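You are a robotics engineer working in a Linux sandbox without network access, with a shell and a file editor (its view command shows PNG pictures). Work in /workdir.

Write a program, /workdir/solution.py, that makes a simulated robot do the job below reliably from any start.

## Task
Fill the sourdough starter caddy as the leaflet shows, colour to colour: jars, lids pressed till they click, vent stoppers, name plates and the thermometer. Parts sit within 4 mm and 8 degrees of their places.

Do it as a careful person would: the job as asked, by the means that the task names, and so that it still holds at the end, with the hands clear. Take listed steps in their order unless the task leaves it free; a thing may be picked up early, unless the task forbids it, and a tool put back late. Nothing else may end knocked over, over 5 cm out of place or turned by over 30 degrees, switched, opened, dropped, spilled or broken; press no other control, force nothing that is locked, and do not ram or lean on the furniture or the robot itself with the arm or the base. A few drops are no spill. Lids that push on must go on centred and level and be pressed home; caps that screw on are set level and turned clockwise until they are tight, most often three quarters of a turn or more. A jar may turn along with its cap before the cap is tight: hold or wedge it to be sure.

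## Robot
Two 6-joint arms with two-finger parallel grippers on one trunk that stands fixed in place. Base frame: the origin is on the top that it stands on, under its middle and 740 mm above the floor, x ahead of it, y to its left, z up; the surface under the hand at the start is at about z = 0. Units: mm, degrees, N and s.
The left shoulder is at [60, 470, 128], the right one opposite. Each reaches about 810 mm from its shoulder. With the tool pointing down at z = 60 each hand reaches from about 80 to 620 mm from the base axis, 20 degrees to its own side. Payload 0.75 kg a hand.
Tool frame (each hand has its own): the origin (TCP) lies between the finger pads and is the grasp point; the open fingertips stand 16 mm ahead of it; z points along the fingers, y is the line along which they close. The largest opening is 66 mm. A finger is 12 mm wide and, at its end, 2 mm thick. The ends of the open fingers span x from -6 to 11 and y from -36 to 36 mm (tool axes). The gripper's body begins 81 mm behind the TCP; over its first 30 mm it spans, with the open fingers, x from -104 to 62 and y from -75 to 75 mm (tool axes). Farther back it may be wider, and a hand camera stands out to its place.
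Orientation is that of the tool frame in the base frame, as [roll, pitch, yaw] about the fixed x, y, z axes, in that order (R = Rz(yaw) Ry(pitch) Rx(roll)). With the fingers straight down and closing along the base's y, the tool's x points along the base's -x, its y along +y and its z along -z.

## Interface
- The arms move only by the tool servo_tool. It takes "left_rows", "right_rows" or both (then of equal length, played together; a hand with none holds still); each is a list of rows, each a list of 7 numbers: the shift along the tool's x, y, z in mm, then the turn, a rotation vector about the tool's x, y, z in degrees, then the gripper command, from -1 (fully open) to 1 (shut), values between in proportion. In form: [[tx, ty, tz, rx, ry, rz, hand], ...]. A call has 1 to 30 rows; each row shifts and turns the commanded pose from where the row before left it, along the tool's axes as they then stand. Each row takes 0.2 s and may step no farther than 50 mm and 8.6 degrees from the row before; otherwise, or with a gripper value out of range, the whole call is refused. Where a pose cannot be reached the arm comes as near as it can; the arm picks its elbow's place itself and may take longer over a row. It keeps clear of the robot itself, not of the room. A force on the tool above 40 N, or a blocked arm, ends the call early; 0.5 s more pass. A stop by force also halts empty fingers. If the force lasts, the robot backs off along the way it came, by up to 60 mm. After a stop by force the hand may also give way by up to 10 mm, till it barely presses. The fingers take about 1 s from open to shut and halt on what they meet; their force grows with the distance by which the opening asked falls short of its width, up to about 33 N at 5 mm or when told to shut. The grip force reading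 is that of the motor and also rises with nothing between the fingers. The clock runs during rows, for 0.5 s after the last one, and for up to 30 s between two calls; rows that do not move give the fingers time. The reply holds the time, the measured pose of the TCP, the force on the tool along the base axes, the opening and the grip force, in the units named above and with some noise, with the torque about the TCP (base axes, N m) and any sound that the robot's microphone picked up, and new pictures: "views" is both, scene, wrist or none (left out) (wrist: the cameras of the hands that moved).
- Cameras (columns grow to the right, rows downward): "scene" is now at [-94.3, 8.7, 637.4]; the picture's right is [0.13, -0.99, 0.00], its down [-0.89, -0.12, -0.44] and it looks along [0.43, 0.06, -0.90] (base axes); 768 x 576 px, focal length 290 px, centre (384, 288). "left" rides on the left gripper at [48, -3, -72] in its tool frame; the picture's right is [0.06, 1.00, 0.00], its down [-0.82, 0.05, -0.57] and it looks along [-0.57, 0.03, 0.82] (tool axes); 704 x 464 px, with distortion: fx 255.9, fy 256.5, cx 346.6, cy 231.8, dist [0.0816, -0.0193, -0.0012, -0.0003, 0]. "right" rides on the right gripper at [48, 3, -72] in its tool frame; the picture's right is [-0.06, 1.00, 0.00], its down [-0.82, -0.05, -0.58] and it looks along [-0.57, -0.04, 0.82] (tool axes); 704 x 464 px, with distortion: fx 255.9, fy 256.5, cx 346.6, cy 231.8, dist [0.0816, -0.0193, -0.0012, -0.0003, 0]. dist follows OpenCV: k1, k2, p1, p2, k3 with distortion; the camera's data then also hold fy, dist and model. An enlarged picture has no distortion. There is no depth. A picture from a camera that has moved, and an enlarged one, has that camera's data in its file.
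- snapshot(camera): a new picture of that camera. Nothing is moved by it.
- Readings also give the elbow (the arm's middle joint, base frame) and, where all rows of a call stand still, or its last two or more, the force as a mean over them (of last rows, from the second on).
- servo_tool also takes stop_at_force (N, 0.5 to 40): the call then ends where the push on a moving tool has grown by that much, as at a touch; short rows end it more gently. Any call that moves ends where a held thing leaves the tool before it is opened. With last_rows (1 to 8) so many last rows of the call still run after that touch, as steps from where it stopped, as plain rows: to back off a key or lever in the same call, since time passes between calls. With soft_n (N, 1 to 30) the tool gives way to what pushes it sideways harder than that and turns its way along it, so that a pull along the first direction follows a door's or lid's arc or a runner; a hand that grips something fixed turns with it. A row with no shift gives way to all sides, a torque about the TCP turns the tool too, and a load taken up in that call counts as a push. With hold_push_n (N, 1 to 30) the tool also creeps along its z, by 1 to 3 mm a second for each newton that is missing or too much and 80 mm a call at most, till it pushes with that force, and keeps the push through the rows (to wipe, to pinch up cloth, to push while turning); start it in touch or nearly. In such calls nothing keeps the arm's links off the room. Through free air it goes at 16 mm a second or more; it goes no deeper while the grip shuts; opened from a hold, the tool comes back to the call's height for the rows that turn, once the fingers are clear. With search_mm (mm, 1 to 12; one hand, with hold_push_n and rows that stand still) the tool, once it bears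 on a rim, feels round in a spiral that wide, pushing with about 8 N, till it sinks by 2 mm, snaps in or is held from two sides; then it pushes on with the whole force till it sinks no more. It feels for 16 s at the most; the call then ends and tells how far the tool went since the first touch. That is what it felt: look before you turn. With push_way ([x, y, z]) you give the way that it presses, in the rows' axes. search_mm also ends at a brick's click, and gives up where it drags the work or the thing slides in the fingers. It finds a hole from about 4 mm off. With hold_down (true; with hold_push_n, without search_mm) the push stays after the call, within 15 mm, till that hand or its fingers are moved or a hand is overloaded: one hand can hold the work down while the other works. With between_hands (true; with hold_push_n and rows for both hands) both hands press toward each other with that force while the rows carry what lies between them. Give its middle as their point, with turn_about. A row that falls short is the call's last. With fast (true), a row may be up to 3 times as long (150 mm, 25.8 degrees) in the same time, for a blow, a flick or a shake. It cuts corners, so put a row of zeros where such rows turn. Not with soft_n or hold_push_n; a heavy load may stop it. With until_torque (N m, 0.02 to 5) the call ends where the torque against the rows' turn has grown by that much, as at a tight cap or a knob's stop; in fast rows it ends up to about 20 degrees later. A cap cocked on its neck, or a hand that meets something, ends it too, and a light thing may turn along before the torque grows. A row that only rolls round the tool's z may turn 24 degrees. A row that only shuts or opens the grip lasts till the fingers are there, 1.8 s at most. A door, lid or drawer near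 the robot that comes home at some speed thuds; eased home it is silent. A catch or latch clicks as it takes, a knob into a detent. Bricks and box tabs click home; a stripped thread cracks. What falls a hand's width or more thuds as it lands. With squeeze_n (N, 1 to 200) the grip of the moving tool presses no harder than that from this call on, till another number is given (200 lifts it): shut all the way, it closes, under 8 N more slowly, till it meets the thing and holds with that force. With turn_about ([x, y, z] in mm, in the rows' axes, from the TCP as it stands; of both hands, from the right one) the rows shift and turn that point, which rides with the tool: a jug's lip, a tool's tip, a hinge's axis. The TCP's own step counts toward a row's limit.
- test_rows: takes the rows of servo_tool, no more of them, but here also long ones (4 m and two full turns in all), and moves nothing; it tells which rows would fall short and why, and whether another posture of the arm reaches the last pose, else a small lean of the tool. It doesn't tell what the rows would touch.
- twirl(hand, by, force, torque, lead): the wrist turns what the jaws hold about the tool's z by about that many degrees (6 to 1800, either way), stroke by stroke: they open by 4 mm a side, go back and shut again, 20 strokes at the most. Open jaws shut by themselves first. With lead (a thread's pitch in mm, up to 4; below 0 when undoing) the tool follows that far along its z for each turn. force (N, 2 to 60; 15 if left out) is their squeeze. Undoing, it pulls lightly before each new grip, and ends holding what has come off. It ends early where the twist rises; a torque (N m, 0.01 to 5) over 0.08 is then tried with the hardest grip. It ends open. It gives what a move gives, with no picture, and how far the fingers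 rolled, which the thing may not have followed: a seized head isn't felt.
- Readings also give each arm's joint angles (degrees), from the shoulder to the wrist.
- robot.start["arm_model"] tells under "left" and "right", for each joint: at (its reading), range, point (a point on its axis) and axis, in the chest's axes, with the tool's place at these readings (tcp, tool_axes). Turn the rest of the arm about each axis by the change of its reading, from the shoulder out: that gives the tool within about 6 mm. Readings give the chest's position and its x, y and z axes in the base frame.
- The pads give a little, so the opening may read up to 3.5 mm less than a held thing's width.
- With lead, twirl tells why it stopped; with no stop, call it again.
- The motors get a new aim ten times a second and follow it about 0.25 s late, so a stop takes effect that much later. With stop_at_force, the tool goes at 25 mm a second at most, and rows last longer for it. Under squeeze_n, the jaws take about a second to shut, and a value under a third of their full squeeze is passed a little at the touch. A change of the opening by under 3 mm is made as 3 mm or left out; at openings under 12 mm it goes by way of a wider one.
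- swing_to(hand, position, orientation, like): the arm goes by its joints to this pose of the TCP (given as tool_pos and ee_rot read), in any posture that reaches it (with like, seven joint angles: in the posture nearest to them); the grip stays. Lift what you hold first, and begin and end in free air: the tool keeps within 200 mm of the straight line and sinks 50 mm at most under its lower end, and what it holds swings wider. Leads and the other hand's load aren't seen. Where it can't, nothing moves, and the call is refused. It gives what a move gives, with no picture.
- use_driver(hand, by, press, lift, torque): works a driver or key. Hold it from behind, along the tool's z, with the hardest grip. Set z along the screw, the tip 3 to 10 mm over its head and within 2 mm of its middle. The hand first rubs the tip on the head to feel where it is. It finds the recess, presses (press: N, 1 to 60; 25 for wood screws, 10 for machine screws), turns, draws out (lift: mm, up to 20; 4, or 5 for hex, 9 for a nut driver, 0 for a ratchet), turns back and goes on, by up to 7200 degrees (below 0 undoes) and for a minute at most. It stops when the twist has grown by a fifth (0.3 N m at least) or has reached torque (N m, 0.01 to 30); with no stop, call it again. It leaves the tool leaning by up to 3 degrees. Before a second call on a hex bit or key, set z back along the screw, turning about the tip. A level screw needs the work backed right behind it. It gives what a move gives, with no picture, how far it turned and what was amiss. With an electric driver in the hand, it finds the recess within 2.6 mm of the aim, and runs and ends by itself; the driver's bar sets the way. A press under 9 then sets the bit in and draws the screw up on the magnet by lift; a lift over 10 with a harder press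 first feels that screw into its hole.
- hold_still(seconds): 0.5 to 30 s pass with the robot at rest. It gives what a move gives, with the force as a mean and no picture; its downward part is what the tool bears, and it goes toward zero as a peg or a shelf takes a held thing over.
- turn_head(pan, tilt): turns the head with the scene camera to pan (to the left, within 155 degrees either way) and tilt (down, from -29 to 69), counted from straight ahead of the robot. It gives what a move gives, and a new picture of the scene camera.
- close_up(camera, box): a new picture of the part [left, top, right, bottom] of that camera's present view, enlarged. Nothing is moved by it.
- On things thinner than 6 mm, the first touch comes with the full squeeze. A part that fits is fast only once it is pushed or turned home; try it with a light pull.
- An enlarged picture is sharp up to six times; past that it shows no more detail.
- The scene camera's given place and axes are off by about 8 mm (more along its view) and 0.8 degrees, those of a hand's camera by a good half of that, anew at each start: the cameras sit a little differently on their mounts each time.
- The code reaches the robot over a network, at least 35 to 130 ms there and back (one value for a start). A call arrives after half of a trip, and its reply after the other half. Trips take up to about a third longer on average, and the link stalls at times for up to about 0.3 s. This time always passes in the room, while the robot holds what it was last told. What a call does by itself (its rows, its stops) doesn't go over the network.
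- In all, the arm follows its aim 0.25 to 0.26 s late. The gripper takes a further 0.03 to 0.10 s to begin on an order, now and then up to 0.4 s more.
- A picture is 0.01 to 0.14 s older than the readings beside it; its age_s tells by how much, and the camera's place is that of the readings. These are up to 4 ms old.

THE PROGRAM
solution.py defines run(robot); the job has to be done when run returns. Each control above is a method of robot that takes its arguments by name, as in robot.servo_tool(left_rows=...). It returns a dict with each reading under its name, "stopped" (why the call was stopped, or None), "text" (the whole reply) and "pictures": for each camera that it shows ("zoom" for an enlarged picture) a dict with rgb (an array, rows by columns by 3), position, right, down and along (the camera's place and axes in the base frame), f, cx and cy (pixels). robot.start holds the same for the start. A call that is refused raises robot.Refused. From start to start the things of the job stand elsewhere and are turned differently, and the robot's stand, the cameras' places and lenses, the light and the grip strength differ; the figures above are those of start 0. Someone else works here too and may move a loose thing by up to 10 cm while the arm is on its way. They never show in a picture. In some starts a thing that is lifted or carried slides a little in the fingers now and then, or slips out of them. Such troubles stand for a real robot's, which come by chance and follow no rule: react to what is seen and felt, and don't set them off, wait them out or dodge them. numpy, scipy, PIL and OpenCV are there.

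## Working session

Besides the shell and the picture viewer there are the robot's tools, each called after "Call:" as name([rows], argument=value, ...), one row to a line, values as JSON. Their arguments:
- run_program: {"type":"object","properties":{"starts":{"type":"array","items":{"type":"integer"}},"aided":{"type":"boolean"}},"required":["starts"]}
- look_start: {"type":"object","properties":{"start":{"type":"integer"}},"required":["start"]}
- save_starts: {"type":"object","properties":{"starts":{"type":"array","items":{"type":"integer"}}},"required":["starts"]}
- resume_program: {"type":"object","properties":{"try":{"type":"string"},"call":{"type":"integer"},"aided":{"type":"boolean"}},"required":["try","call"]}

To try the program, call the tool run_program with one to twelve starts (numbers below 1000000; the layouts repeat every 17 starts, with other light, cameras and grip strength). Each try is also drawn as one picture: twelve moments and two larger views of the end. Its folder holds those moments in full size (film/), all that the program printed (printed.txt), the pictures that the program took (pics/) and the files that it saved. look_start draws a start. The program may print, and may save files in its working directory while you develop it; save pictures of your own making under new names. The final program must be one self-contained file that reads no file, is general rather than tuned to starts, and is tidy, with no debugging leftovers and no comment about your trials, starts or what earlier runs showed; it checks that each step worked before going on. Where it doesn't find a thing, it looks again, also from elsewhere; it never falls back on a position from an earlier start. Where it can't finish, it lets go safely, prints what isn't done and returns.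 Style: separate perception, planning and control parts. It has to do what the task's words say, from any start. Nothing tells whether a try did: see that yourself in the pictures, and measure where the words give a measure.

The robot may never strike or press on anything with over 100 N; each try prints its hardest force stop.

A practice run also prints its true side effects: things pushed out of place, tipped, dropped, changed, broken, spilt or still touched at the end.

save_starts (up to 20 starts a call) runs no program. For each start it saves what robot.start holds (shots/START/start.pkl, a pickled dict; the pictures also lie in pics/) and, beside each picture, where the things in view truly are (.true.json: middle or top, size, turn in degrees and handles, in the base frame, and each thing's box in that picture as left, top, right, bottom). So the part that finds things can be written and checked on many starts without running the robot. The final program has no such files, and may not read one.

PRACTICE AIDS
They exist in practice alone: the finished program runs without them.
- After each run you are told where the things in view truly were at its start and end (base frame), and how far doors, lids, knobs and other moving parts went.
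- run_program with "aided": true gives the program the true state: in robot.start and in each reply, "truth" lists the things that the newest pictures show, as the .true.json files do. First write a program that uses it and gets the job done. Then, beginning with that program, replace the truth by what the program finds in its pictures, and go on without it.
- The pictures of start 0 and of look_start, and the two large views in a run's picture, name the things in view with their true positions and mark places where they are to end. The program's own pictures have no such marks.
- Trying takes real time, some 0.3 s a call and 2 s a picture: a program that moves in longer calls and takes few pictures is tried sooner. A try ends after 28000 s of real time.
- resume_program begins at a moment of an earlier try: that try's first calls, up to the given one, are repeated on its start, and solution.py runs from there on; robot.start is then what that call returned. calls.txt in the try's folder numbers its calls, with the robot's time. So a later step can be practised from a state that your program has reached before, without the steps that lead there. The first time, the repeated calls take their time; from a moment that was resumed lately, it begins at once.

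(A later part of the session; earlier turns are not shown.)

Call:
run_program(starts=[170,171,173,174,178,181,183,185,186])

```text
start 170: the program ran to its end; ended at 922 s after 836 calls; force stops 0; side effects: none; picture: runs/028_start170/film.png
truly, at the start (base frame, mm): starter caddy middle [263.0, 107.0, 32.0], turned 171.0 degrees; rye starter jar middle [600.0, 504.0, 26.0], turned 94.0 degrees; vent stopper middle [294.0, -71.0, 23.0], turned -34.0 degrees; rye name plate middle [268.0, 423.0, 28.0], turned -87.0 degrees; wheat starter jar middle [391.0, 358.0, 49.0], turned 179.0 degrees; vent stopper middle [510.0, -187.0, 23.0], turned 43.0 degrees; wheat name plate middle [317.0, 526.0, 28.0], turned -87.0 degrees; spelt starter jar middle [59.0, 311.0, 39.0], turned 176.0 degrees; vent stopper middle [456.0, -206.0, 23.0], turned -24.0 degrees; spelt name plate middle [262.0, 523.0, 28.0], turned -87.0 degrees; barley starter jar middle [342.0, 283.0, 39.0], turned -76.0 degrees; vent stopper middle [319.0, -251.0, 23.0], turned -108.0 degrees; barley name plate middle [323.0, 427.0, 28.0], turned -87.0 degrees; dial thermometer middle [476.0, -26.0, 10.0], turned 94.0 degrees; red jar lid middle [388.0, -387.0, 9.0], turned 0.0 degrees; yellow jar lid middle [103.0, -68.0, 9.0], turned 124.0 degrees
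truly, at the end (base frame, mm): starter caddy middle [263.0, 107.0, 32.0], turned 171.0 degrees; rye starter jar middle [381.0, 79.0, 63.0], turned -84.0 degrees; vent stopper middle [381.0, 79.0, 111.0], turned 4.0 degrees; rye name plate middle [390.0, 137.0, 42.0], turned 171.0 degrees; wheat starter jar middle [301.0, 93.0, 63.0], turned 150.0 degrees; vent stopper middle [144.0, 119.0, 111.0], turned 91.0 degrees; wheat name plate middle [311.0, 150.0, 42.0], turned 171.0 degrees; spelt starter jar middle [222.0, 105.0, 63.0], turned -134.0 degrees; vent stopper middle [222.0, 105.0, 111.0], turned 4.0 degrees; spelt name plate middle [232.0, 162.0, 42.0], turned 171.0 degrees; barley starter jar middle [144.0, 119.0, 63.0], turned -96.0 degrees; vent stopper middle [301.0, 93.0, 111.0], turned -27.0 degrees; barley name plate middle [153.0, 176.0, 42.0], turned 171.0 degrees; dial thermometer middle [255.0, 52.0, 83.0], turned -146.0 degrees; red jar lid middle [381.0, 79.0, 100.0], turned 117.0 degrees; yellow jar lid middle [301.0, 93.0, 100.0], turned 86.0 degrees
The caddy is filled.

start 171: the program ran to its end; ended at 916 s after 805 calls; force stops 0; side effects: none; picture: runs/028_start171/film.png
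truly, at the start (base frame, mm): starter caddy middle [275.0, 15.0, 32.0], turned 3.0 degrees; rye starter jar middle [117.0, 248.0, 39.0], turned 15.0 degrees; vent stopper middle [470.0, -63.0, 13.0], turned 178.0 degrees; rye name plate middle [258.0, 317.0, 28.0], turned -90.0 degrees; wheat starter jar middle [509.0, 135.0, 39.0], turned 36.0 degrees; vent stopper middle [378.0, -386.0, 23.0], turned -114.0 degrees; wheat name plate middle [312.0, 417.0, 28.0], turned -90.0 degrees; spelt starter jar middle [387.0, 395.0, 49.0], turned 33.0 degrees; vent stopper middle [189.0, -337.0, 13.0], turned 167.0 degrees; spelt name plate middle [257.0, 417.0, 28.0], turned -90.0 degrees; barley starter jar middle [379.0, 525.0, 44.0], turned -67.0 degrees; vent stopper middle [285.0, -92.0, 13.0], turned 50.0 degrees; barley name plate middle [313.0, 317.0, 28.0], turned -90.0 degrees; dial thermometer middle [359.0, -258.0, 20.0], turned 120.0 degrees; red jar lid middle [296.0, -515.0, 9.0], turned 166.0 degrees; yellow jar lid middle [345.0, -147.0, 15.0], turned 164.0 degrees
truly, at the end (base frame, mm): starter caddy middle [275.0, 15.0, 32.0], turned 3.0 degrees; rye starter jar middle [155.0, 16.0, 63.0], turned 58.0 degrees; vent stopper middle [235.0, 20.0, 111.0], turned -159.0 degrees; rye name plate middle [158.0, -41.0, 42.0], turned 3.0 degrees; wheat starter jar middle [235.0, 20.0, 63.0], turned 25.0 degrees; vent stopper middle [155.0, 15.0, 111.0], turned -49.0 degrees; wheat name plate middle [239.0, -38.0, 42.0], turned 3.0 degrees; spelt starter jar middle [315.0, 25.0, 63.0], turned -28.0 degrees; vent stopper middle [395.0, 30.0, 111.0], turned 87.0 degrees; spelt name plate middle [319.0, -33.0, 42.0], turned 3.0 degrees; barley starter jar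 middle [394.0, 30.0, 63.0], turned 144.0 degrees; vent stopper middle [315.0, 25.0, 111.0], turned 55.0 degrees; barley name plate middle [398.0, -28.0, 42.0], turned 3.0 degrees; dial thermometer middle [273.0, 70.0, 83.0], turned 84.0 degrees; red jar lid middle [155.0, 16.0, 100.0], turned -118.0 degrees; yellow jar lid middle [235.0, 20.0, 100.0], turned 128.0 degrees
While placing the green jar: stopped in row 7 (left hand): the held thing left the tool; the commanded pose is now the measured one
The caddy is filled.

start 173: the program ran to its end; ended at 932 s after 776 calls; force stops 0; side effects: none; picture: runs/028_start173/film.png
truly, at the start (base frame, mm): starter caddy middle [335.0, 130.0, 32.0], turned -90.0 degrees; rye starter jar middle [128.0, 306.0, 39.0], turned -145.0 degrees; vent stopper middle [529.0, -13.0, 13.0], turned -58.0 degrees; rye name plate middle [255.0, 440.0, 28.0], turned -98.0 degrees; wheat starter jar middle [553.0, 396.0, 44.0], turned -169.0 degrees; vent stopper middle [250.0, -71.0, 19.0], turned 28.0 degrees; wheat name plate middle [323.0, 531.0, 28.0], turned -98.0 degrees; spelt starter jar middle [476.0, 652.0, 26.0], turned 177.0 degrees; vent stopper middle [282.0, -311.0, 23.0], turned -179.0 degrees; spelt name plate middle [268.0, 539.0, 28.0], turned -98.0 degrees; barley starter jar middle [408.0, 459.0, 49.0], turned 20.0 degrees; vent stopper middle [550.0, -126.0, 13.0], turned 125.0 degrees; barley name plate middle [309.0, 432.0, 28.0], turned -98.0 degrees; dial thermometer middle [229.0, -8.0, 15.0], turned -178.0 degrees; red jar lid middle [203.0, -318.0, 15.0], turned -8.0 degrees; yellow jar lid middle [189.0, -212.0, 17.0], turned 117.0 degrees
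truly, at the end (base frame, mm): starter caddy middle [335.0, 130.0, 32.0], turned -90.0 degrees; rye starter jar middle [344.0, 250.0, 63.0], turned -131.0 degrees; vent stopper middle [343.0, 90.0, 111.0], turned -24.0 degrees; rye name plate middle [285.0, 249.0, 42.0], turned -90.0 degrees; wheat starter jar middle [343.0, 170.0, 63.0], turned 142.0 degrees; vent stopper middle [343.0, 10.0, 111.0], turned -60.0 degrees; wheat name plate middle [285.0, 169.0, 42.0], turned -90.0 degrees; spelt starter jar middle [343.0, 90.0, 63.0], turned 96.0 degrees; vent stopper middle [344.0, 250.0, 111.0], turned -71.0 degrees; spelt name plate middle [285.0, 90.0, 42.0], turned -90.0 degrees; barley starter jar middle [343.0, 10.0, 63.0], turned -30.0 degrees; vent stopper middle [343.0, 170.0, 111.0], turned -174.0 degrees; barley name plate middle [285.0, 9.0, 42.0], turned -90.0 degrees; dial thermometer middle [389.0, 131.0, 83.0], turned -8.0 degrees; red jar lid middle [344.0, 250.0, 100.0], turned -139.0 degrees; yellow jar lid middle [343.0, 170.0, 100.0], turned -134.0 degrees
The caddy is filled.

start 174: the program ran to its end; ended at 940 s after 817 calls; force stops 0; side effects: none; picture: runs/028_start174/film.png
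truly, at the start (base frame, mm): starter caddy middle [342.0, -45.0, 32.0], turned -92.0 degrees; rye starter jar middle [479.0, 348.0, 49.0], turned -22.0 degrees; vent stopper middle [408.0, -395.0, 23.0], turned 6.0 degrees; rye name plate middle [217.0, 253.0, 28.0], turned -92.0 degrees; wheat starter jar middle [184.0, 152.0, 44.0], turned -105.0 degrees; vent stopper middle [250.0, -243.0, 9.0], turned 140.0 degrees; wheat name plate middle [276.0, 350.0, 28.0], turned -92.0 degrees; spelt starter jar middle [79.0, 289.0, 39.0], turned 69.0 degrees; vent stopper middle [440.0, -549.0, 13.0], turned 35.0 degrees; spelt name plate middle [221.0, 353.0, 28.0], turned -92.0 degrees; barley starter jar middle [155.0, -84.0, 39.0], turned 110.0 degrees; vent stopper middle [153.0, -364.0, 13.0], turned -99.0 degrees; barley name plate middle [272.0, 250.0, 28.0], turned -92.0 degrees; dial thermometer middle [301.0, -594.0, 10.0], turned -116.0 degrees; red jar lid middle [218.0, -345.0, 19.0], turned -149.0 degrees; yellow jar lid middle [564.0, -341.0, 9.0], turned 50.0 degrees
truly, at the end (base frame, mm): starter caddy middle [343.0, -45.0, 32.0], turned -92.0 degrees; rye starter jar middle [354.0, 75.0, 63.0], turned -66.0 degrees; vent stopper middle [350.0, -85.0, 111.0], turned 44.0 degrees; rye name plate middle [296.0, 77.0, 42.0], turned -92.0 degrees; wheat starter jar middle [352.0, -5.0, 63.0], turned -66.0 degrees; vent stopper middle [346.0, -165.0, 111.0], turned -22.0 degrees; wheat name plate middle [294.0, -3.0, 42.0], turned -92.0 degrees; spelt starter jar middle [350.0, -85.0, 63.0], turned -84.0 degrees; vent stopper middle [354.0, 75.0, 111.0], turned 64.0 degrees; spelt name plate middle [291.0, -84.0, 42.0], turned -92.0 degrees; barley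 starter jar middle [347.0, -165.0, 63.0], turned 87.0 degrees; vent stopper middle [353.0, -5.0, 111.0], turned 39.0 degrees; barley name plate middle [289.0, -164.0, 42.0], turned -92.0 degrees; dial thermometer middle [398.0, -48.0, 83.0], turned -163.0 degrees; red jar lid middle [354.0, 75.0, 100.0], turned 56.0 degrees; yellow jar lid middle [352.0, -5.0, 100.0], turned 89.0 degrees
The caddy is filled.

start 178: the program ran to its end; ended at 946 s after 839 calls; force stops 0; side effects: none; picture: runs/028_start178/film.png
truly, at the start (base frame, mm): starter caddy middle [287.0, -6.0, 32.0], turned -88.0 degrees; rye starter jar middle [492.0, 257.0, 39.0], turned -86.0 degrees; vent stopper middle [180.0, -57.0, 13.0], turned -122.0 degrees; rye name plate middle [180.0, 255.0, 28.0], turned -90.0 degrees; wheat starter jar middle [414.0, 88.0, 39.0], turned 0.0 degrees; vent stopper middle [475.0, -253.0, 13.0], turned -126.0 degrees; wheat name plate middle [235.0, 355.0, 28.0], turned -90.0 degrees; spelt starter jar middle [1.0, 224.0, 39.0], turned 52.0 degrees; vent stopper middle [470.0, -216.0, 13.0], turned 7.0 degrees; spelt name plate middle [180.0, 355.0, 28.0], turned -90.0 degrees; barley starter jar middle [432.0, 494.0, 26.0], turned -179.0 degrees; vent stopper middle [283.0, -524.0, 13.0], turned 40.0 degrees; barley name plate middle [235.0, 255.0, 28.0], turned -90.0 degrees; dial thermometer middle [466.0, -336.0, 15.0], turned 15.0 degrees; red jar lid middle [360.0, -486.0, 16.0], turned -26.0 degrees; yellow jar lid middle [69.0, -97.0, 9.0], turned -147.0 degrees
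truly, at the end (base frame, mm): starter caddy middle [287.0, -6.0, 32.0], turned -88.0 degrees; rye starter jar middle [290.0, 114.0, 63.0], turned -124.0 degrees; vent stopper middle [301.0, -125.0, 111.0], turned -132.0 degrees; rye name plate middle [232.0, 111.0, 42.0], turned -88.0 degrees; wheat starter jar middle [293.0, 34.0, 63.0], turned -8.0 degrees; vent stopper middle [293.0, 34.0, 111.0], turned -124.0 degrees; wheat name plate middle [235.0, 32.0, 42.0], turned -88.0 degrees; spelt starter jar middle [296.0, -46.0, 63.0], turned -8.0 degrees; vent stopper middle [296.0, -47.0, 111.0], turned 37.0 degrees; spelt name plate middle [238.0, -48.0, 42.0], turned -88.0 degrees; barley starter jar middle [300.0, -126.0, 63.0], turned -87.0 degrees; vent stopper middle [290.0, 114.0, 111.0], turned -147.0 degrees; barley name plate middle [241.0, -128.0, 42.0], turned -88.0 degrees; dial thermometer middle [341.0, -5.0, 83.0], turned -128.0 degrees; red jar lid middle [290.0, 114.0, 100.0], turned 115.0 degrees; yellow jar lid middle [293.0, 34.0, 100.0], turned 171.0 degrees
The caddy is filled.

start 181: the program ran to its end; ended at 927 s after 820 calls; force stops 0; side effects: none; picture: runs/028_start181/film.png
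truly, at the start (base frame, mm): starter caddy middle [335.0, 130.0, 32.0], turned -90.0 degrees; rye starter jar middle [157.0, 238.0, 39.0], turned -72.0 degrees; vent stopper middle [427.0, -9.0, 13.0], turned -23.0 degrees; rye name plate middle [221.0, 426.0, 28.0], turned -92.0 degrees; wheat starter jar middle [454.0, 664.0, 26.0], turned 174.0 degrees; vent stopper middle [157.0, -137.0, 13.0], turned -95.0 degrees; wheat name plate middle [279.0, 524.0, 28.0], turned -92.0 degrees; spelt starter jar middle [459.0, 162.0, 39.0], turned -149.0 degrees; vent stopper middle [189.0, -166.0, 13.0], turned 180.0 degrees; spelt name plate middle [224.0, 526.0, 28.0], turned -92.0 degrees; barley starter jar middle [332.0, 489.0, 49.0], turned -4.0 degrees; vent stopper middle [358.0, -309.0, 23.0], turned 177.0 degrees; barley name plate middle [276.0, 424.0, 28.0], turned -92.0 degrees; dial thermometer middle [440.0, -301.0, 20.0], turned -89.0 degrees; red jar lid middle [354.0, -231.0, 19.0], turned -52.0 degrees; yellow jar lid middle [170.0, -320.0, 9.0], turned -164.0 degrees
truly, at the end (base frame, mm): starter caddy middle [284.0, 155.0, 32.0], turned -91.0 degrees; rye starter jar middle [296.0, 274.0, 63.0], turned -64.0 degrees; vent stopper middle [288.0, 35.0, 111.0], turned 15.0 degrees; rye name plate middle [236.0, 276.0, 42.0], turned -91.0 degrees; wheat starter jar middle [293.0, 195.0, 63.0], turned 164.0 degrees; vent stopper middle [291.0, 116.0, 111.0], turned -72.0 degrees; wheat name plate middle [235.0, 196.0, 42.0], turned -91.0 degrees; spelt starter jar middle [291.0, 115.0, 63.0], turned -160.0 degrees; vent stopper middle [293.0, 194.0, 111.0], turned -156.0 degrees; spelt name plate middle [232.0, 116.0, 42.0], turned -91.0 degrees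; barley starter jar middle [288.0, 35.0, 63.0], turned -65.0 degrees; vent stopper middle [295.0, 274.0, 111.0], turned -50.0 degrees; barley name plate middle [231.0, 36.0, 42.0], turned -91.0 degrees; dial thermometer middle [340.0, 153.0, 83.0], turned -172.0 degrees; red jar lid middle [296.0, 274.0, 100.0], turned -45.0 degrees; yellow jar lid middle [293.0, 195.0, 100.0], turned -128.0 degrees
The caddy is filled.

start 183: the program ran to its end; ended at 1155 s after 1057 calls; force stops 0; side effects: none; picture: runs/028_start183/film.png
truly, at the start (base frame, mm): starter caddy middle [323.0, -118.0, 32.0], turned -90.0 degrees; rye starter jar middle [430.0, 392.0, 44.0], turned -163.0 degrees; vent stopper middle [221.0, -290.0, 13.0], turned 45.0 degrees; rye name plate middle [209.0, 163.0, 28.0], turned -84.0 degrees; wheat starter jar middle [407.0, 224.0, 49.0], turned -158.0 degrees; vent stopper middle [174.0, -160.0, 13.0], turned 159.0 degrees; wheat name plate middle [253.0, 268.0, 28.0], turned -84.0 degrees; spelt starter jar middle [315.0, 350.0, 49.0], turned -172.0 degrees; vent stopper middle [406.0, -325.0, 23.0], turned -177.0 degrees; spelt name plate middle [198.0, 262.0, 28.0], turned -84.0 degrees; barley starter jar middle [498.0, -36.0, 39.0], turned -134.0 degrees; vent stopper middle [217.0, -371.0, 23.0], turned -175.0 degrees; barley name plate middle [264.0, 169.0, 28.0], turned -84.0 degrees; dial thermometer middle [310.0, -321.0, 15.0], turned -75.0 degrees; red jar lid middle [378.0, -568.0, 19.0], turned 126.0 degrees; yellow jar lid middle [553.0, -328.0, 9.0], turned 124.0 degrees
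truly, at the end (base frame, mm): starter caddy middle [323.0, -118.0, 32.0], turned -90.0 degrees; rye starter jar middle [331.0, 2.0, 63.0], turned 30.0 degrees; vent stopper middle [330.0, -158.0, 111.0], turned 110.0 degrees; rye name plate middle [273.0, 2.0, 42.0], turned -90.0 degrees; wheat starter jar middle [331.0, -79.0, 63.0], turned -18.0 degrees; vent stopper middle [331.0, -238.0, 111.0], turned 132.0 degrees; wheat name plate middle [273.0, -79.0, 42.0], turned -90.0 degrees; spelt starter jar middle [331.0, -158.0, 63.0], turned 100.0 degrees; vent stopper middle [331.0, -79.0, 111.0], turned -151.0 degrees; spelt name plate middle [273.0, -159.0, 42.0], turned -90.0 degrees; barley starter jar middle [331.0, -239.0, 63.0], turned -15.0 degrees; vent stopper middle [331.0, 1.0, 111.0], turned 7.0 degrees; barley name plate middle [273.0, -238.0, 42.0], turned -90.0 degrees; dial thermometer middle [378.0, -119.0, 83.0], turned -139.0 degrees; red jar lid middle [331.0, 2.0, 100.0], turned -144.0 degrees; yellow jar lid middle [331.0, -79.0, 100.0], turned 164.0 degrees
While getting ready: the left arm cannot be calibrated
While getting ready: the left arm cannot be calibrated
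The caddy is filled.

start 185: the program ran to its end; ended at 903 s after 796 calls; force stops 0; side effects: none; picture: runs/028_start185/film.png
truly, at the start (base frame, mm): starter caddy middle [263.0, -7.0, 32.0], turned -83.0 degrees; rye starter jar middle [338.0, 453.0, 49.0], turned 25.0 degrees; vent stopper middle [494.0, -347.0, 13.0], turned 155.0 degrees; rye name plate middle [240.0, 271.0, 28.0], turned -87.0 degrees; wheat starter jar middle [104.0, 308.0, 39.0], turned 66.0 degrees; vent stopper middle [392.0, -42.0, 13.0], turned -41.0 degrees; wheat name plate middle [289.0, 374.0, 28.0], turned -87.0 degrees; spelt starter jar middle [499.0, 390.0, 49.0], turned 136.0 degrees; vent stopper middle [386.0, -485.0, 13.0], turned 79.0 degrees; spelt name plate middle [234.0, 370.0, 28.0], turned -87.0 degrees; barley starter jar middle [111.0, 170.0, 39.0], turned -21.0 degrees; vent stopper middle [467.0, -278.0, 13.0], turned 49.0 degrees; barley name plate middle [295.0, 274.0, 28.0], turned -87.0 degrees; dial thermometer middle [281.0, -299.0, 20.0], turned 5.0 degrees; red jar lid middle [313.0, -550.0, 9.0], turned -74.0 degrees; yellow jar lid middle [163.0, -295.0, 19.0], turned -63.0 degrees
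truly, at the end (base frame, mm): starter caddy middle [263.0, -7.0, 32.0], turned -83.0 degrees; rye starter jar middle [256.0, 113.0, 63.0], turned -28.0 degrees; vent stopper middle [267.0, 34.0, 111.0], turned -149.0 degrees; rye name plate middle [198.0, 106.0, 42.0], turned -83.0 degrees; wheat starter jar middle [266.0, 34.0, 63.0], turned 73.0 degrees; vent stopper middle [286.0, -125.0, 111.0], turned -75.0 degrees; wheat name plate middle [208.0, 26.0, 42.0], turned -83.0 degrees; spelt starter jar middle [275.0, -45.0, 63.0], turned 84.0 degrees; vent stopper middle [256.0, 113.0, 111.0], turned -167.0 degrees; spelt name plate middle [218.0, -53.0, 42.0], turned -83.0 degrees; barley starter jar middle [286.0, -125.0, 63.0], turned 35.0 degrees; vent stopper middle [275.0, -46.0, 111.0], turned 60.0 degrees; barley name plate middle [229.0, -132.0, 42.0], turned -82.0 degrees; dial thermometer middle [318.0, 0.0, 83.0], turned -132.0 degrees; red jar lid middle [256.0, 113.0, 100.0], turned 101.0 degrees; yellow jar lid middle [266.0, 34.0, 100.0], turned -163.0 degrees
While placing the stopper: the stopper is not where it was
The caddy is filled.

start 186: the program ran to its end; ended at 1334 s after 1221 calls; force stops 1, the hardest at 50 N; side effects: none; picture: runs/028_start186/film.png
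truly, at the start (base frame, mm): starter caddy middle [326.0, 18.0, 32.0], turned -91.0 degrees; rye starter jar middle [516.0, 267.0, 42.0], turned 149.0 degrees; vent stopper middle [399.0, -336.0, 23.0], turned -33.0 degrees; rye name plate middle [204.0, 384.0, 28.0], turned -101.0 degrees; wheat starter jar middle [497.0, 578.0, 26.0], turned -12.0 degrees; vent stopper middle [252.0, -283.0, 23.0], turned -46.0 degrees; wheat name plate middle [277.0, 472.0, 28.0], turned -101.0 degrees; spelt starter jar middle [455.0, 412.0, 49.0], turned 143.0 degrees; vent stopper middle [438.0, -393.0, 23.0], turned 71.0 degrees; spelt name plate middle [222.0, 482.0, 28.0], turned -101.0 degrees; barley starter jar middle [454.0, 118.0, 39.0], turned -81.0 degrees; vent stopper middle [547.0, -228.0, 23.0], turned -123.0 degrees; barley name plate middle [258.0, 374.0, 28.0], turned -101.0 degrees; dial thermometer middle [224.0, -327.0, 15.0], turned 71.0 degrees; red jar lid middle [474.0, -12.0, 9.0], turned -175.0 degrees; yellow jar lid middle [89.0, -139.0, 9.0], turned 132.0 degrees
truly, at the end (base frame, mm): starter caddy middle [326.0, 18.0, 32.0], turned -91.0 degrees; rye starter jar middle [336.0, 138.0, 63.0], turned -159.0 degrees; vent stopper middle [335.0, 58.0, 111.0], turned -14.0 degrees; rye name plate middle [279.0, 139.0, 42.0], turned -91.0 degrees; wheat starter jar middle [335.0, 58.0, 63.0], turned 155.0 degrees; vent stopper middle [332.0, -103.0, 111.0], turned -37.0 degrees; wheat name plate middle [277.0, 59.0, 42.0], turned -92.0 degrees; spelt starter jar middle [334.0, -22.0, 63.0], turned -126.0 degrees; vent stopper middle [336.0, 138.0, 111.0], turned -23.0 degrees; spelt name plate middle [275.0, -21.0, 42.0], turned -91.0 degrees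; barley starter jar middle [332.0, -103.0, 63.0], turned -23.0 degrees; vent stopper middle [334.0, -22.0, 111.0], turned -94.0 degrees; barley name plate middle [273.0, -101.0, 42.0], turned -91.0 degrees; dial thermometer middle [382.0, 17.0, 83.0], turned -139.0 degrees; red jar lid middle [336.0, 138.0, 100.0], turned 2.0 degrees; yellow jar lid middle [335.0, 58.0, 100.0], turned 89.0 degrees
While placing the green jar: the green jar does not go in
While backing off: stopped in row 7 (left hand): the force on the tool passed its limit at 50 N (the readings are from after the stop); the commanded pose is now the measured one
While placing the red jar: stopped in row 13 (left hand): the held thing left the tool; the commanded pose is now the measured one
While placing the stopper: the stopper does not go in
The caddy is filled.
```

```bash
cd /workdir; cat dev/lg.sh; grep -n -m60 -E 'cal|errors|fingers|gains|survey caddy|TROUBLE' runs/028_start183/log.txt | cut -c1-210
```

```text
#!/bin/bash
# lg.sh run from to pattern width
awk -v a=${2:-0} -v b=${3:-99999} '$1>=a && $1<=b' /workdir/runs/$1*/log.txt | grep -E "${4:-.}" | sed -E 's/^([0-9]+) t[0-9]+ +/\1 /; s/ +/ /g; s/\[ /[/g; s/ \]/]/g; s/\. / /g; s/\.\]/]/g; s/-0([] ])/0\1/g; s/\.[0-9]0 \[/ [/; s/(settle [0-9]+) .* (\[[^[]*\] \[[^[]*\])$/\1 .. \2/' | cut -c1-${5:-190}
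17:20 t31 fingers 0.99 [ 5.4  0.4 -4.5 -0.2 -0.   0.1]
18:20 t31 gains [1.09, 1.03, 0.98] 620
19:22 t34 cal [-65.  39.  46.   0.  95.  -1.] 0.45 204.20 [-21.3  -0.1  -6.1  -3.4   2.4  -0.7]
20:24 t37 cal [-62.  40.  46. -17. 104. -60.] 0.22 41.70 [ 0.   2.8 10.8 -1.3  3.   0.7]
21:26 t40 cal [-56.  41.  47. -30.  93. -93.] 0.15 31.50 [ 1.5 -1.3 18.9 -2.4  1.6  0.3]
22:28 t44 cal [-77.  28.  69.  14.  69. -46.] 0.46 188.50 [-16.5   2.6 -16.6  -2.9   1.7   0.3]
23:30 t47 cal [-65.  41.  48.  -0. 118.  -0.] 0.87 72.10 [-23.4   8.8  -5.7   1.2   3.7   1.1]
24:32 t50 cal [-53.  38.  52. -12.  82.  53.] 0.87 393.00 [-21.2   2.7   8.7  -2.2   2.3   1. ]
25:34 t54 cal [-74.  40.  45.  27.  92.  92.] 0.94 251.00 [-1.  -0.1 -3.3 -0.   0.8 -0.3]
26:36 t57 cal [-66.  40.  48.  10. 100.  59.] 0.89 206.00 [ 0.3 -0.9 -0.3 -0.2 -0.4  0. ]
27:36 t57 errors [-0.8  0.1 -0.1  3.6 -0.2 12.8 -9.5  1.2 -0.7  0.8  0.6  0.7  0.   0.2] [0.5 0.  0.4]
28:48 t64 survey caddy 0.97 457.00 [ 0.  0.  0. -0. -0. -0.]
31:50 t69 cal [-65.  39.  46.  -0.  94.  -0.] 0.44 201.20 [-21.5   0.4  -5.7  -3.4   2.7  -0.7]
32:52 t72 cal [-62.  41.  46. -17. 104. -60.] 0.22 39.40 [ 0.7  3.2 11.6 -2.5  2.   0.3]
33:54 t75 cal [-56.  40.  47. -30.  93. -93.] 0.18 41.70 [ 1.3  0.7 11.4 -1.3  3.6  0.9]
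34:56 t79 cal [-78.  28.  68.  15.  69. -47.] 0.44 177.60 [-16.4   2.2 -17.6  -2.8   1.8   0.6]
35:58 t82 cal [-65.  42.  48.  -0. 118.  -0.] 0.96 76.30 [-23.6   7.4  -1.4  -0.4   3.6   0.9]
36:60 t86 cal [-53.  38.  51. -12.  82.  53.] 0.88 395.00 [-21.4   2.6   9.1  -2.2   2.3   1. ]
37:62 t89 cal [-74.  40.  46.  27.  93.  92.] 0.94 249.00 [-1.3  0.  -3.5  0.   0.7 -0.4]
38:64 t92 cal [-66.  40.  48.  10. 100.  60.] 0.91 211.00 [ 0.9 -0.5 -0.6 -0.2 -0.5  0.1]
39:64 t92 errors [ -0.5   0.3  -0.4   3.5   0.1  11.3 -11.6   0.9  -0.    0.2   0.2   0.5   0.    0.4] [0.5 0.  0.5]
40:76 t99 survey caddy 0.97 457.00 [ 0.  0.  0. -0. -0. -0.]
43:78 t104 cal [-65.  39.  46.   0.  95.  -0.] 0.50 230.00 [-22.6   2.   -3.3  -2.7   2.5  -0.3]
44:80 t107 cal [-62.  41.  46. -17. 104. -60.] 0.22 37.40 [-0.7  2.7 10.5 -1.1  3.5  0.8]
45:82 t110 cal [-56.  40.  47. -30.  92. -92.] 0.17 41.10 [ 1.   0.2 12.5 -1.6  3.7  0.9]
46:84 t114 cal [-78.  28.  68.  15.  69. -47.] 0.47 187.50 [-16.1   2.9 -16.9  -2.7   1.5   0.4]
47:86 t117 cal [-65.  42.  47.  -0. 119.  -0.] 0.91 73.70 [-22.8   7.9  -3.2   0.2   3.3   1. ]
48:88 t120 cal [-53.  37.  52. -12.  82.  52.] 0.87 393.00 [-21.2   2.8   9.   -2.2   2.3   1.1]
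49:90 t124 cal [-74.  40.  45.  27.  93.  92.] 0.95 251.00 [-0.7 -0.1 -3.4  0.1  0.8 -0.3]
50:92 t127 cal [-66.  40.  48.   9. 100.  60.] 0.89 210.00 [ 0.4 -0.8 -0.7 -0.2 -0.5  0. ]
51:92 t127 errors [ -0.8   0.2  -0.2   3.6   0.1  13.7 -10.4   1.1  -0.5   0.6   0.2   0.4  -0.1   0.2] [0.5 0.1 0.4]
52:104 t134 survey caddy 0.97 457.00 [ 0.  0.  0. -0. -0.  0.]
55:104 t134 TROUBLE the left arm cannot be calibrated 
58:122 t144 fingers 0.99 [ 5.4  0.4 -4.5 -0.2 -0.   0. ]
59:122 t144 gains [1.14, 1.08, 1.04] 692
60:124 t147 cal [-65.  40.  45.  -0.  95.  -0.] 0.43 204.00 [-21.8  -0.3  -5.3  -3.4   2.6  -0.9]
61:126 t150 cal [-62.  40.  47. -17. 104. -60.] 0.20 31.10 [-0.3  3.1 11.2 -1.7  3.3  0.9]
62:128 t153 cal [-56.  40.  45. -30.  93. -93.] 0.16 41.30 [ 1.8  0.7 10.4 -1.3  2.8  0.8]
63:130 t157 cal [-78.  28.  69.  15.  69. -47.] 0.44 177.80 [-15.5   2.  -17.7  -2.8   1.2   0.3]
64:132 t160 cal [-65.  42.  48.  -0. 119.  -0.] 0.90 72.60 [-22.4   9.7  -9.9   2.8   3.1   1.2]
65:134 t163 cal [-53.  38.  51. -12.  82.  53.] 0.87 388.00 [-21.4   2.8   8.9  -2.1   2.4   0.9]
66:136 t167 cal [-74.  40.  46.  27.  93.  92.] 0.95 252.00 [-1.3 -0.5 -3.3 -0.   0.7 -0.3]
67:138 t170 cal [-66.  40.  48.  10. 100.  60.] 0.91 212.00 [ 0.8 -1.1 -0.1 -0.3 -0.5  0. ]
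68:138 t170 errors [ -0.6   0.2  -0.2   3.5  -0.2  11.5 -10.4   1.5  -0.5   0.6   1.    0.5   0.1   0.3] [0.6 0.1 0.6]
69:150 t176 survey caddy 0.97 456.00 [ 0. -0.  0. -0. -0. -0.]
72:152 t181 cal [-65.  39.  46.  -0.  94.  -0.] 0.44 195.20 [-20.9  -0.5  -6.1  -3.6   2.6  -0.9]
73:154 t185 cal [-62.  41.  46. -18. 104. -60.] 0.23 39.60 [-0.3  2.9 10.7 -1.3  3.2  0.7]
74:156 t187 cal [-56.  40.  47. -30.  93. -92.] 0.16 36.00 [ 1.1 -0.2 14.4 -1.7  2.9  0.7]
75:158 t191 cal [-78.  28.  69.  15.  68. -47.] 0.44 179.00 [-15.3   1.5 -17.7  -3.    1.5   0.2]
76:160 t194 cal [-65.  42.  48.  -0. 119.  -0.] 0.88 73.60 [-22.8   9.1  -7.1   1.8   3.1   1. ]
77:162 t198 cal [-53.  38.  52. -12.  82.  53.] 0.87 393.00 [-21.2   2.9   8.8  -2.1   2.3   0.9]
78:164 t201 cal [-74.  40.  46.  27.  92.  92.] 0.95 252.00 [-1.  -0.3 -3.5 -0.   0.8 -0.2]
79:166 t204 cal [-66.  40.  47.  10. 100.  60.] 0.90 212.00 [ 0.9 -1.2 -0.1 -0.4 -0.6  0.2]
80:166 t204 errors [-0.7  0.2 -0.2  3.5 -0.1 12.4 -9.9  1.6 -0.6  0.8  0.8  0.5  0.1  0.2] [0.7 0.1 0.6]
81:178 t211 survey caddy 0.97 457.00 [ 0. -0.  0. -0. -0. -0.]
84:180 t216 cal [-65.  39.  46.   0.  94.  -0.] 0.46 210.20 [-22.2   1.3  -4.   -3.    2.5  -0.4]
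85:182 t219 cal [-62.  41.  46. -18. 105. -60.] 0.22 36.60 [ 0.5  3.4 10.1 -1.9  2.1  0.5]
86:184 t222 cal [-56.  40.  46. -30.  93. -93.] 0.19 42.00 [ 1.   0.6 11.4 -1.5  3.4  0.7]
87:186 t226 cal [-78.  28.  69.  15.  68. -46.] 0.46 187.50 [-16.4   2.6 -16.6  -2.8   1.7   0.3]
88:188 t229 cal [-65.  42.  48.   0. 119.  -1.] 0.91 73.00 [-24.2   8.   -2.9   0.3   4.3   0.9]
```

```bash
cd /workdir; grep -n -E 'cal |errors|fingers|TASK|TROUBLE' runs/028_start186/log.txt | cut -c1-210
```

```text
18:20 t32 fingers 0.96 [ 0.4 -1.5  4.5  0.3 -0.1  0.8]
20:22 t34 cal [-60.  18.  83.   0.  79.  -1.] 0.93 393.30 [ -3.  -14.   -0.4  -0.8  -2.1  -5. ]
21:24 t38 cal [-57.  31.  64. -16.  94. -54.] 0.92 207.70 [-0.9 -0.4  0.8 -0.1  0.3  0.1]
22:26 t40 cal [-50.  22.  79. -29.  79. -80.] 0.91 327.00 [ 1.2  0.  -0.1 -0.3 -0.5 -0. ]
23:28 t44 cal [-78.   5. 104.  19.  57. -51.] 0.89 324.00 [ 0.2  0.  -0.2 -0.3 -0.2 -0.3]
24:30 t48 cal [-61.  34.  62.   1. 112.   3.] 0.95 185.00 [ 0.1 -0.6  0.1 -0.2 -0.2  0.1]
25:32 t51 cal [-46.  10.  96. -12.  64.  63.] 0.93 426.00 [-0.7 -0.1 -0.1  0.3 -0.1 -0.1]
26:34 t55 cal [-71.  19.  84.  32.  77.  87.] 0.95 261.00 [ 0.3  0.6 -0.1  0.2  0.3  0. ]
27:36 t58 cal [-62.  26.  72.  14.  88.  61.] 0.94 316.00 [ 0.7  0.2  0.1  0.  -0.6  0.2]
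28:36 t58 errors [ 0.8  0.3 -0.5 -1.3  1.9  2.7  3.2  1.8  0.2 -0.2 -0.9  0.1 -0.  -4.1] [0.3 0.8 0.2 0.2 0.4 0.3 0.3 0.6]
32:54 t71 fingers 0.96 [ 1.8 -4.5 -2.2  0.3  0.1 -0.1]
34:56 t74 cal [62. 25. 71.  0. 84. -0.] 0.88 375.00 [  2.6 -14.4  -1.5  -1.2   0.6  -4.3]
35:58 t77 cal [ 65.  39.  48. -17. 104. -55.] 0.99 334.00 [-0.2  0.  -0.4  0.5  0.4 -0.2]
36:60 t80 cal [ 71.  27.  69. -30.  85. -83.] 0.98 279.00 [ 0.  -0.7 -0.5 -0.2  0.5  0. ]
37:62 t84 cal [ 46.   9.  98.  16.  61. -48.] 0.82 384.00 [-0.7  0.1 -1.6 -0.1  0.2  0.2]
38:64 t87 cal [ 61.  42.  47.  -0. 119.   3.] 0.95 217.00 [-0.   0.6  0.2  0.6 -0.2 -0.1]
39:66 t91 cal [ 76.  18.  85. -13.  71.  63.] 0.90 279.00 [-0.4  0.5  0.5  0.5  0.6  0.1]
40:68 t94 cal [51. 28. 68. 30. 86. 91.] 0.90 352.00 [-0.5  0.3 -0.1  0.5  0.1  0. ]
41:70 t97 cal [60. 36. 55. 13. 99. 63.] 0.94 245.10 [-0.2 -0.1  0.2 -0.2  0.2 -0.1]
42:70 t97 errors [ 0.3  0.2  0.3 -0.2 -1.7 -0.5  2.8  2.6 -0.2  0.1 -0.8 -0.1  0.  -4. ] [0.7 0.1 0.3 0.8 0.6 0.5 0.4 0.3]
46:82 t103 TASK yellow jar 1
66:116 t147 TASK green jar 2
147:230 t260 TROUBLE the green jar does not go in 
152:236 t271 TROUBLE stopped in row 7 (left hand): the force on the tool passed its limit at 50 N (the readings are from after the stop); the commanded pose is now the measured one 
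163:260 t293 TASK green jar 2
182:291 t331 TASK yellow jar 1
201:326 t368 TASK blue jar 3
220:360 t406 TASK red jar 0
230:374 t434 TROUBLE stopped in row 13 (left hand): the held thing left the tool; the commanded pose is now the measured one 
235:388 t443 TASK red jar 0
257:428 t480 TASK blue lid 3
278:460 t518 TASK green lid 2
299:497 t556 TASK yellow lid 1
320:533 t598 TASK red lid 0
344:579 t643 TASK stopper 0
425:770 t854 TROUBLE the stopper does not go in 
438:802 t888 TASK stopper 0
441:805 t895 TASK stopper 0
469:854 t949 TASK stopper 1
488:880 t980 TASK stopper 2
507:919 t1018 TASK stopper 3
529:959 t1051 TASK green plate 2
548:989 t1085 TASK blue plate 3
560:1010 t1115 TASK blue plate 3
579:1043 t1153 TASK yellow plate 1
598:1073 t1189 TASK red plate 0
620:1120 t1230 TASK thermometer 0
```

```bash
cd /workdir; ls runs/028_start183/pics | head -50 | tr '\n' ' '; cat mont.py | head -30; dev/lg.sh 028_start186 116 262 . 200
```

```text
000_left.json 000_left.png 000_right.json 000_right.png 000_scene.json 000_scene.png 001_left.json 001_left.png 002_right.json 002_right.png 005_scene.json 005_scene.png 006_zoom.json 006_zoom.png 007_zoom.json 007_zoom.png 008_zoom.json 008_zoom.png 009_zoom.json 009_zoom.png 010_zoom.json 010_zoom.png 011_zoom.json 011_zoom.png 012_zoom.json 012_zoom.png 013_zoom.json 013_zoom.png 014_zoom.json 014_zoom.png 017_zoom.json 017_zoom.png 019_zoom.json 019_zoom.png 021_zoom.json 021_zoom.png 024_zoom.json 024_zoom.png 026_zoom.json 026_zoom.png 029_zoom.json 029_zoom.png 031_zoom.json 031_zoom.png 034_zoom.json 034_zoom.png 036_zoom.json 036_zoom.png 039_zoom.json 039_zoom.png #!/usr/bin/env python3
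"""mont.py out cols scale files..."""
import sys, cv2, numpy as np, os
def mont(out, cols, scale, files, label=True):
    ims=[]
    for f in files:
        im=cv2.imread(f) if isinstance(f,str) else f
        if im is None: continue
        if scale!=1: im=cv2.resize(im,None,fx=scale,fy=scale,interpolation=cv2.INTER_AREA)
        if label and isinstance(f,str):
            cv2.putText(im,os.path.basename(f)[:-4],(3,14),0,0.5,(0,0,0),3); cv2.putText(im,os.path.basename(f)[:-4],(3,14),0,0.5,(0,255,255),1)
        ims.append(im)
    h=max(i.shape[0] for i in ims); w=max(i.shape[1] for i in ims)
    rows=(len(ims)+cols-1)//cols
    M=np.zeros((rows*h,cols*w,3),np.uint8)
    for k,i in enumerate(ims):
        M[k//cols*h:k//cols*h+i.shape[0],k%cols*w:k%cols*w+i.shape[1]]=i
    cv2.imwrite(out,M)
if __name__=='__main__':
    mont(sys.argv[1],int(sys.argv[2]),float(sys.argv[3]),sys.argv[4:])
116 inspect 0.89 49 [0.2 -0.7 1 0 0.5 0] 
116 TASK green jar 2
116 plan green jar 6 [(1, [334.0, -18.0], 'L', -8)]
119 nearby 1 [0.3 -3.8 0.4 -0.2 0.1 0]
121 second look 0.89 [-0.9 -0.2 2.1 0.1 0 0.9] 
121 settle 0 [-0.7 1 -1.4] [-0.2 0.2 -0.9]
123 settle 1 .. [-0.1 -0.1 0.1] [-0.1 0 -0.5]
124 gripped 50.70 31.80 9.30
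127 in hand 0.10 13 [0.1 0 -0.9 0.2 0.5 0] w 45.60 
127 put 0.57 True
129 in hand 0.14 18 [0 0 0.4 -0.2 0.5 0] w 45.60 
130 caddy 0.77 93 [-1 0 -0.6 0 0 0]
132 in hand 0.09 11 [0.9 -0.1 0.8 0.1 0.9 0] w 45.60 
133 caddy 0.72 77 [-1 0.2 -1 -0.1 0 0.1]
134 settle 1 [0.5 -0.4 -17.8] BEARS [-0.7 -0.2 -0.1]
135 poised [0.5 -0.8 24.2] 20.30
137 lower 39.5/17N p39.6 [0.4 -0.7 39.6 -0.9 -0.5 0]
139 in hand 0.19 10 [7.6 0 12.1 -0.2 -12.1 0] w 45.60 
139 height [0.5 -0.8 39.7 -0.9 -0.5 0]
141 in hand 0.08 10 [0.7 -0.1 0.3 -0.1 0.4 0] w 45.60 
142 caddy 0.74 78 [-1 0.1 -1.1 -0.1 0 0.1]
143 settle 1 [0.3 -1.3 -17.1] BEARS [-0.7 -0.6 -0.1]
144 poised [0.8 0.1 22.9] 21.40
146 lower 39.4/14N p39.2 [1.7 -1.8 39.3 -1.3 -0.8 0]
148 in hand 0.16 9 [2.8 0 5.2 0.1 -17.6 0] w 45.60 
148 height [1.6 -1.8 39.2 -1.2 -0.8 0]
150 in hand 0.21 12 [7.6 0.1 7.2 0.2 -11.9 0] w 45.60 
151 caddy 0.76 83 [-1 0.1 -1 -0.1 0 0.2]
152 settle 1 [0.6 -0.4 -16.5] BEARS [-1 -0.5 0]
153 poised [0.4 -1.5 22.3] 19.70
155 lower 38.4/22N p38.4 [0.4 -1.4 38.5 -1.3 -0.6 0.2]
157 in hand 0.16 9 [7.3 0 8.9 -0.1 -14.1 0] w 45.60 
157 height [1.5 -1.8 38.5 -1.3 -0.7 0]
159 in hand 0.26 15 [7.3 0 10.1 0 -11.7 0] w 45.60 
160 caddy 0.72 78 [-1.2 0.6 -0.6 -0.1 0 0.3]
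162 settle 2 [-1.8 0.3 -15.5] [-3 1.7 -13.1] BEARS [-1.5 -1.2 0.2]
163 poised [3.4 -2.9 19.3] 22.20
165 lower 35.4/11N p35.2 [2.9 -2.4 35.3 -1.6 -0.7 -0.1]
167 in hand 0.21 12 [8.5 -0.1 9 0 -10.1 0] w 45.60 
167 height [2.2 -2.9 35.3 -1.6 -0.7 0]
169 in hand 0.19 11 [7.9 -0.1 9 -0.2 -11.3 0] w 45.60 
170 caddy 0.76 82 [-0.7 -0.2 -1.1 -0.1 0 0.1]
172 settle 2 [-0.6 -0.5 -13.1] [-0.8 -0.1 -12.5] BEARS [-1.3 -0.7 0.1]
173 poised [2.1 -1.1 18.7] 17.70
175 lower 34.7/17N p34.7 [1.3 -0.8 34.8 -1 -0.6 0]
177 in hand 0.22 13 [7.7 0 9.3 0.1 -11.6 0] w 45.60 
177 height [1.5 -1.9 35 -0.9 -0.6 0]
179 in hand 0.27 16 [7.2 0 9.5 0.2 -12.7 0] w 45.60 
180 caddy 0.75 79 [-1 -0.1 -1.2 -0.1 0 0.1]
184 settle 4 [-0.6 0.7 -12.2] [0.6 -0.6 -13] [-0.2 0.6 -12.3] [-0.5 1 -11.9] BEARS [-1.3 -0.8 0.1]
185 poised [1.3 -2.7 18.1] 20.00
187 lower 34.2/14N p34.0 [1 -2.1 34 -1 -0.4 -0.3]
189 in hand 0.21 12 [7.2 0.1 9.4 0.3 -12.3 0] w 45.60 
189 height [1.1 -1.4 34.2 -1 -0.5 0]
191 in hand 0.28 16 [6.1 0.1 9.3 0.3 -12.5 0] w 45.60 
192 caddy 0.75 75 [-0.8 -0.1 -1 0 0 0.1]
193 settle 1 [2.6 -3 -11.6] BEARS [-0.1 -0.2 0.1]
194 poised [-1.6 1.2 17.1] 20.90
196 lower 33.6/16N p33.6 [-0.6 -0.6 33.7 -0.7 -0.4 -0.2]
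198 in hand 0.27 17 [7.2 0 7.7 -0.1 -8.4 0] w 45.60 
198 height [0.8 -1.3 33.8 -0.5 -0.3 0]
200 in hand 0.30 22 [7.4 0 8 0.3 -5.8 0] w 45.60 
201 caddy 0.70 73 [-1 0 -0.9 -0.1 0 0.2]
204 settle 3 [-1.5 -0.1 -11] [-0.3 -1.6 -11.8] [-1.1 -0.3 -11.1] BEARS [-1.1 -0.6 0.1]
205 poised [2 -1.4 16.6] 21.70
207 lower 32.9/14N p32.8 [2.1 -1.9 32.8 -0.9 -0.7 0]
209 in hand 0.24 14 [5.8 0.1 8.8 0.1 -14.6 0] w 45.60 
209 height [0.7 -1.2 33 -0.9 -0.8 0]
211 in hand 0.27 16 [6.1 0 8.4 0.1 -12.4 0] w 45.60 
212 caddy 0.76 79 [-0.8 -0.2 -1.1 -0.1 0 0.1]
214 settle 2 [2.4 -0.2 -10.7] [2.2 0.5 -10.2] BEARS [-0.9 -0.2 0]
215 poised [-1.6 -1.7 16.5] 17.40
217 lower 32.5/21N p32.6 [-1.4 -1.4 32.6 -0.9 -0.3 0]
219 in hand 0.20 11 [6.4 0 7.7 0 -11.8 0] w 45.60 
219 height [0.3 -0.8 33.3 -0.9 -0.2 0]
221 in hand 0.29 17 [6 0 8 -0.1 -12.5 0] w 45.60 
222 caddy 0.75 76 [-1.1 0.1 -0.7 0 -0.1 0.1]
224 settle 2 [-0.8 -1.9 -10] [-0.8 -1.8 -9.8] BEARS [0.1 0.4 -0.1]
225 poised [2 0.1 16.1] 16.80
227 lower 32.5/11N p32.1 [2.1 0 32.1 -0.9 -0.7 0.3]
229 in hand 0.22 13 [6 0 7.7 0 -13.8 0] w 45.60 
229 height [0.6 -1.3 32.2 -0.8 -0.6 0]
230 TROUBLE the green jar does not go in 
232 put 0.17 False
233 in hand 0.32 19 [3.8 0.1 8.8 0 -13.5 0] w 45.60 
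233 put 0.17 False
235 in hand 0.15 19 [-0.8 -0.2 -0.8 0.4 2.2 -0.1] w 45.60 
236 TROUBLE stopped in row 7 (left hand): the force on the tool passed its limit at 50 N (the readings are from after the stop); the commanded pose is now the measured one 
238 put 0.18 False
239 in hand 0.12 15 [0.3 0.1 -0.6 0.1 0.1 0] w 45.90 
239 put 0.18 False
241 in hand 0.12 14 [0.2 0 -0.4 -0.1 0.6 0] w 45.90 
243 settle 1 [-4.9 0.8 -23.9] BEARS [-0.3 -2.1 0]
245 lower 32.2/15N p32.3 [3.7 -1.1 32.4 -0.2 -1.7 0.1]
260 survey caddy 0.97 401 [0 0 0 0 0 0]
260 survey jr 0.92/120 jy 0.19/18 jg 0.84/129 jb 0.71/106 lr 0.99/111 ly 1.00/112 lg 0.97/109 lb 0.99/111 pr 0.99/70 py 1.00/71 pg 0.93/66 pb 0.99/69 s 1.00/81 s 0.97/88 s 0.93/69 s 0.94/78 t 0.89/120
260 yellow [('jar', 0.95, [337.0, 74.0])]
260 bench jr(516,275,43/56) jy(337,74,70/28) jg(540,460,39/0) jb(456,125,39/1) lr(477,-6,10/1) ly(91,-138,9/0) lg(479,-311,19/0) lb(485,-479,17/17) pr(201,388,28/0) py(273,477,28/0) pg(219,487,28/0) p
260 TASK green jar 2
260 plan green jar 6.74 [(1, [334.0, -18.0], 'L', 8)]
```

```bash
cd /workdir; R=runs/028_start186/o; python3 mont.py v/a.png 3 0.62 $R/0121_second.jpg $R/0127_held.jpg $R/0132_held.jpg $R/0139_held.jpg $R/0233_held.jpg $R/0241_held.jpg; P=runs/028_start183/pics; python3 mont.py v/b.png 3 0.62 $P/024_zoom.png $P/026_zoom.png $P/029_zoom.png $P/031_zoom.png $P/034_zoom.png $P/036_zoom.png
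```

```text
(no output)
```

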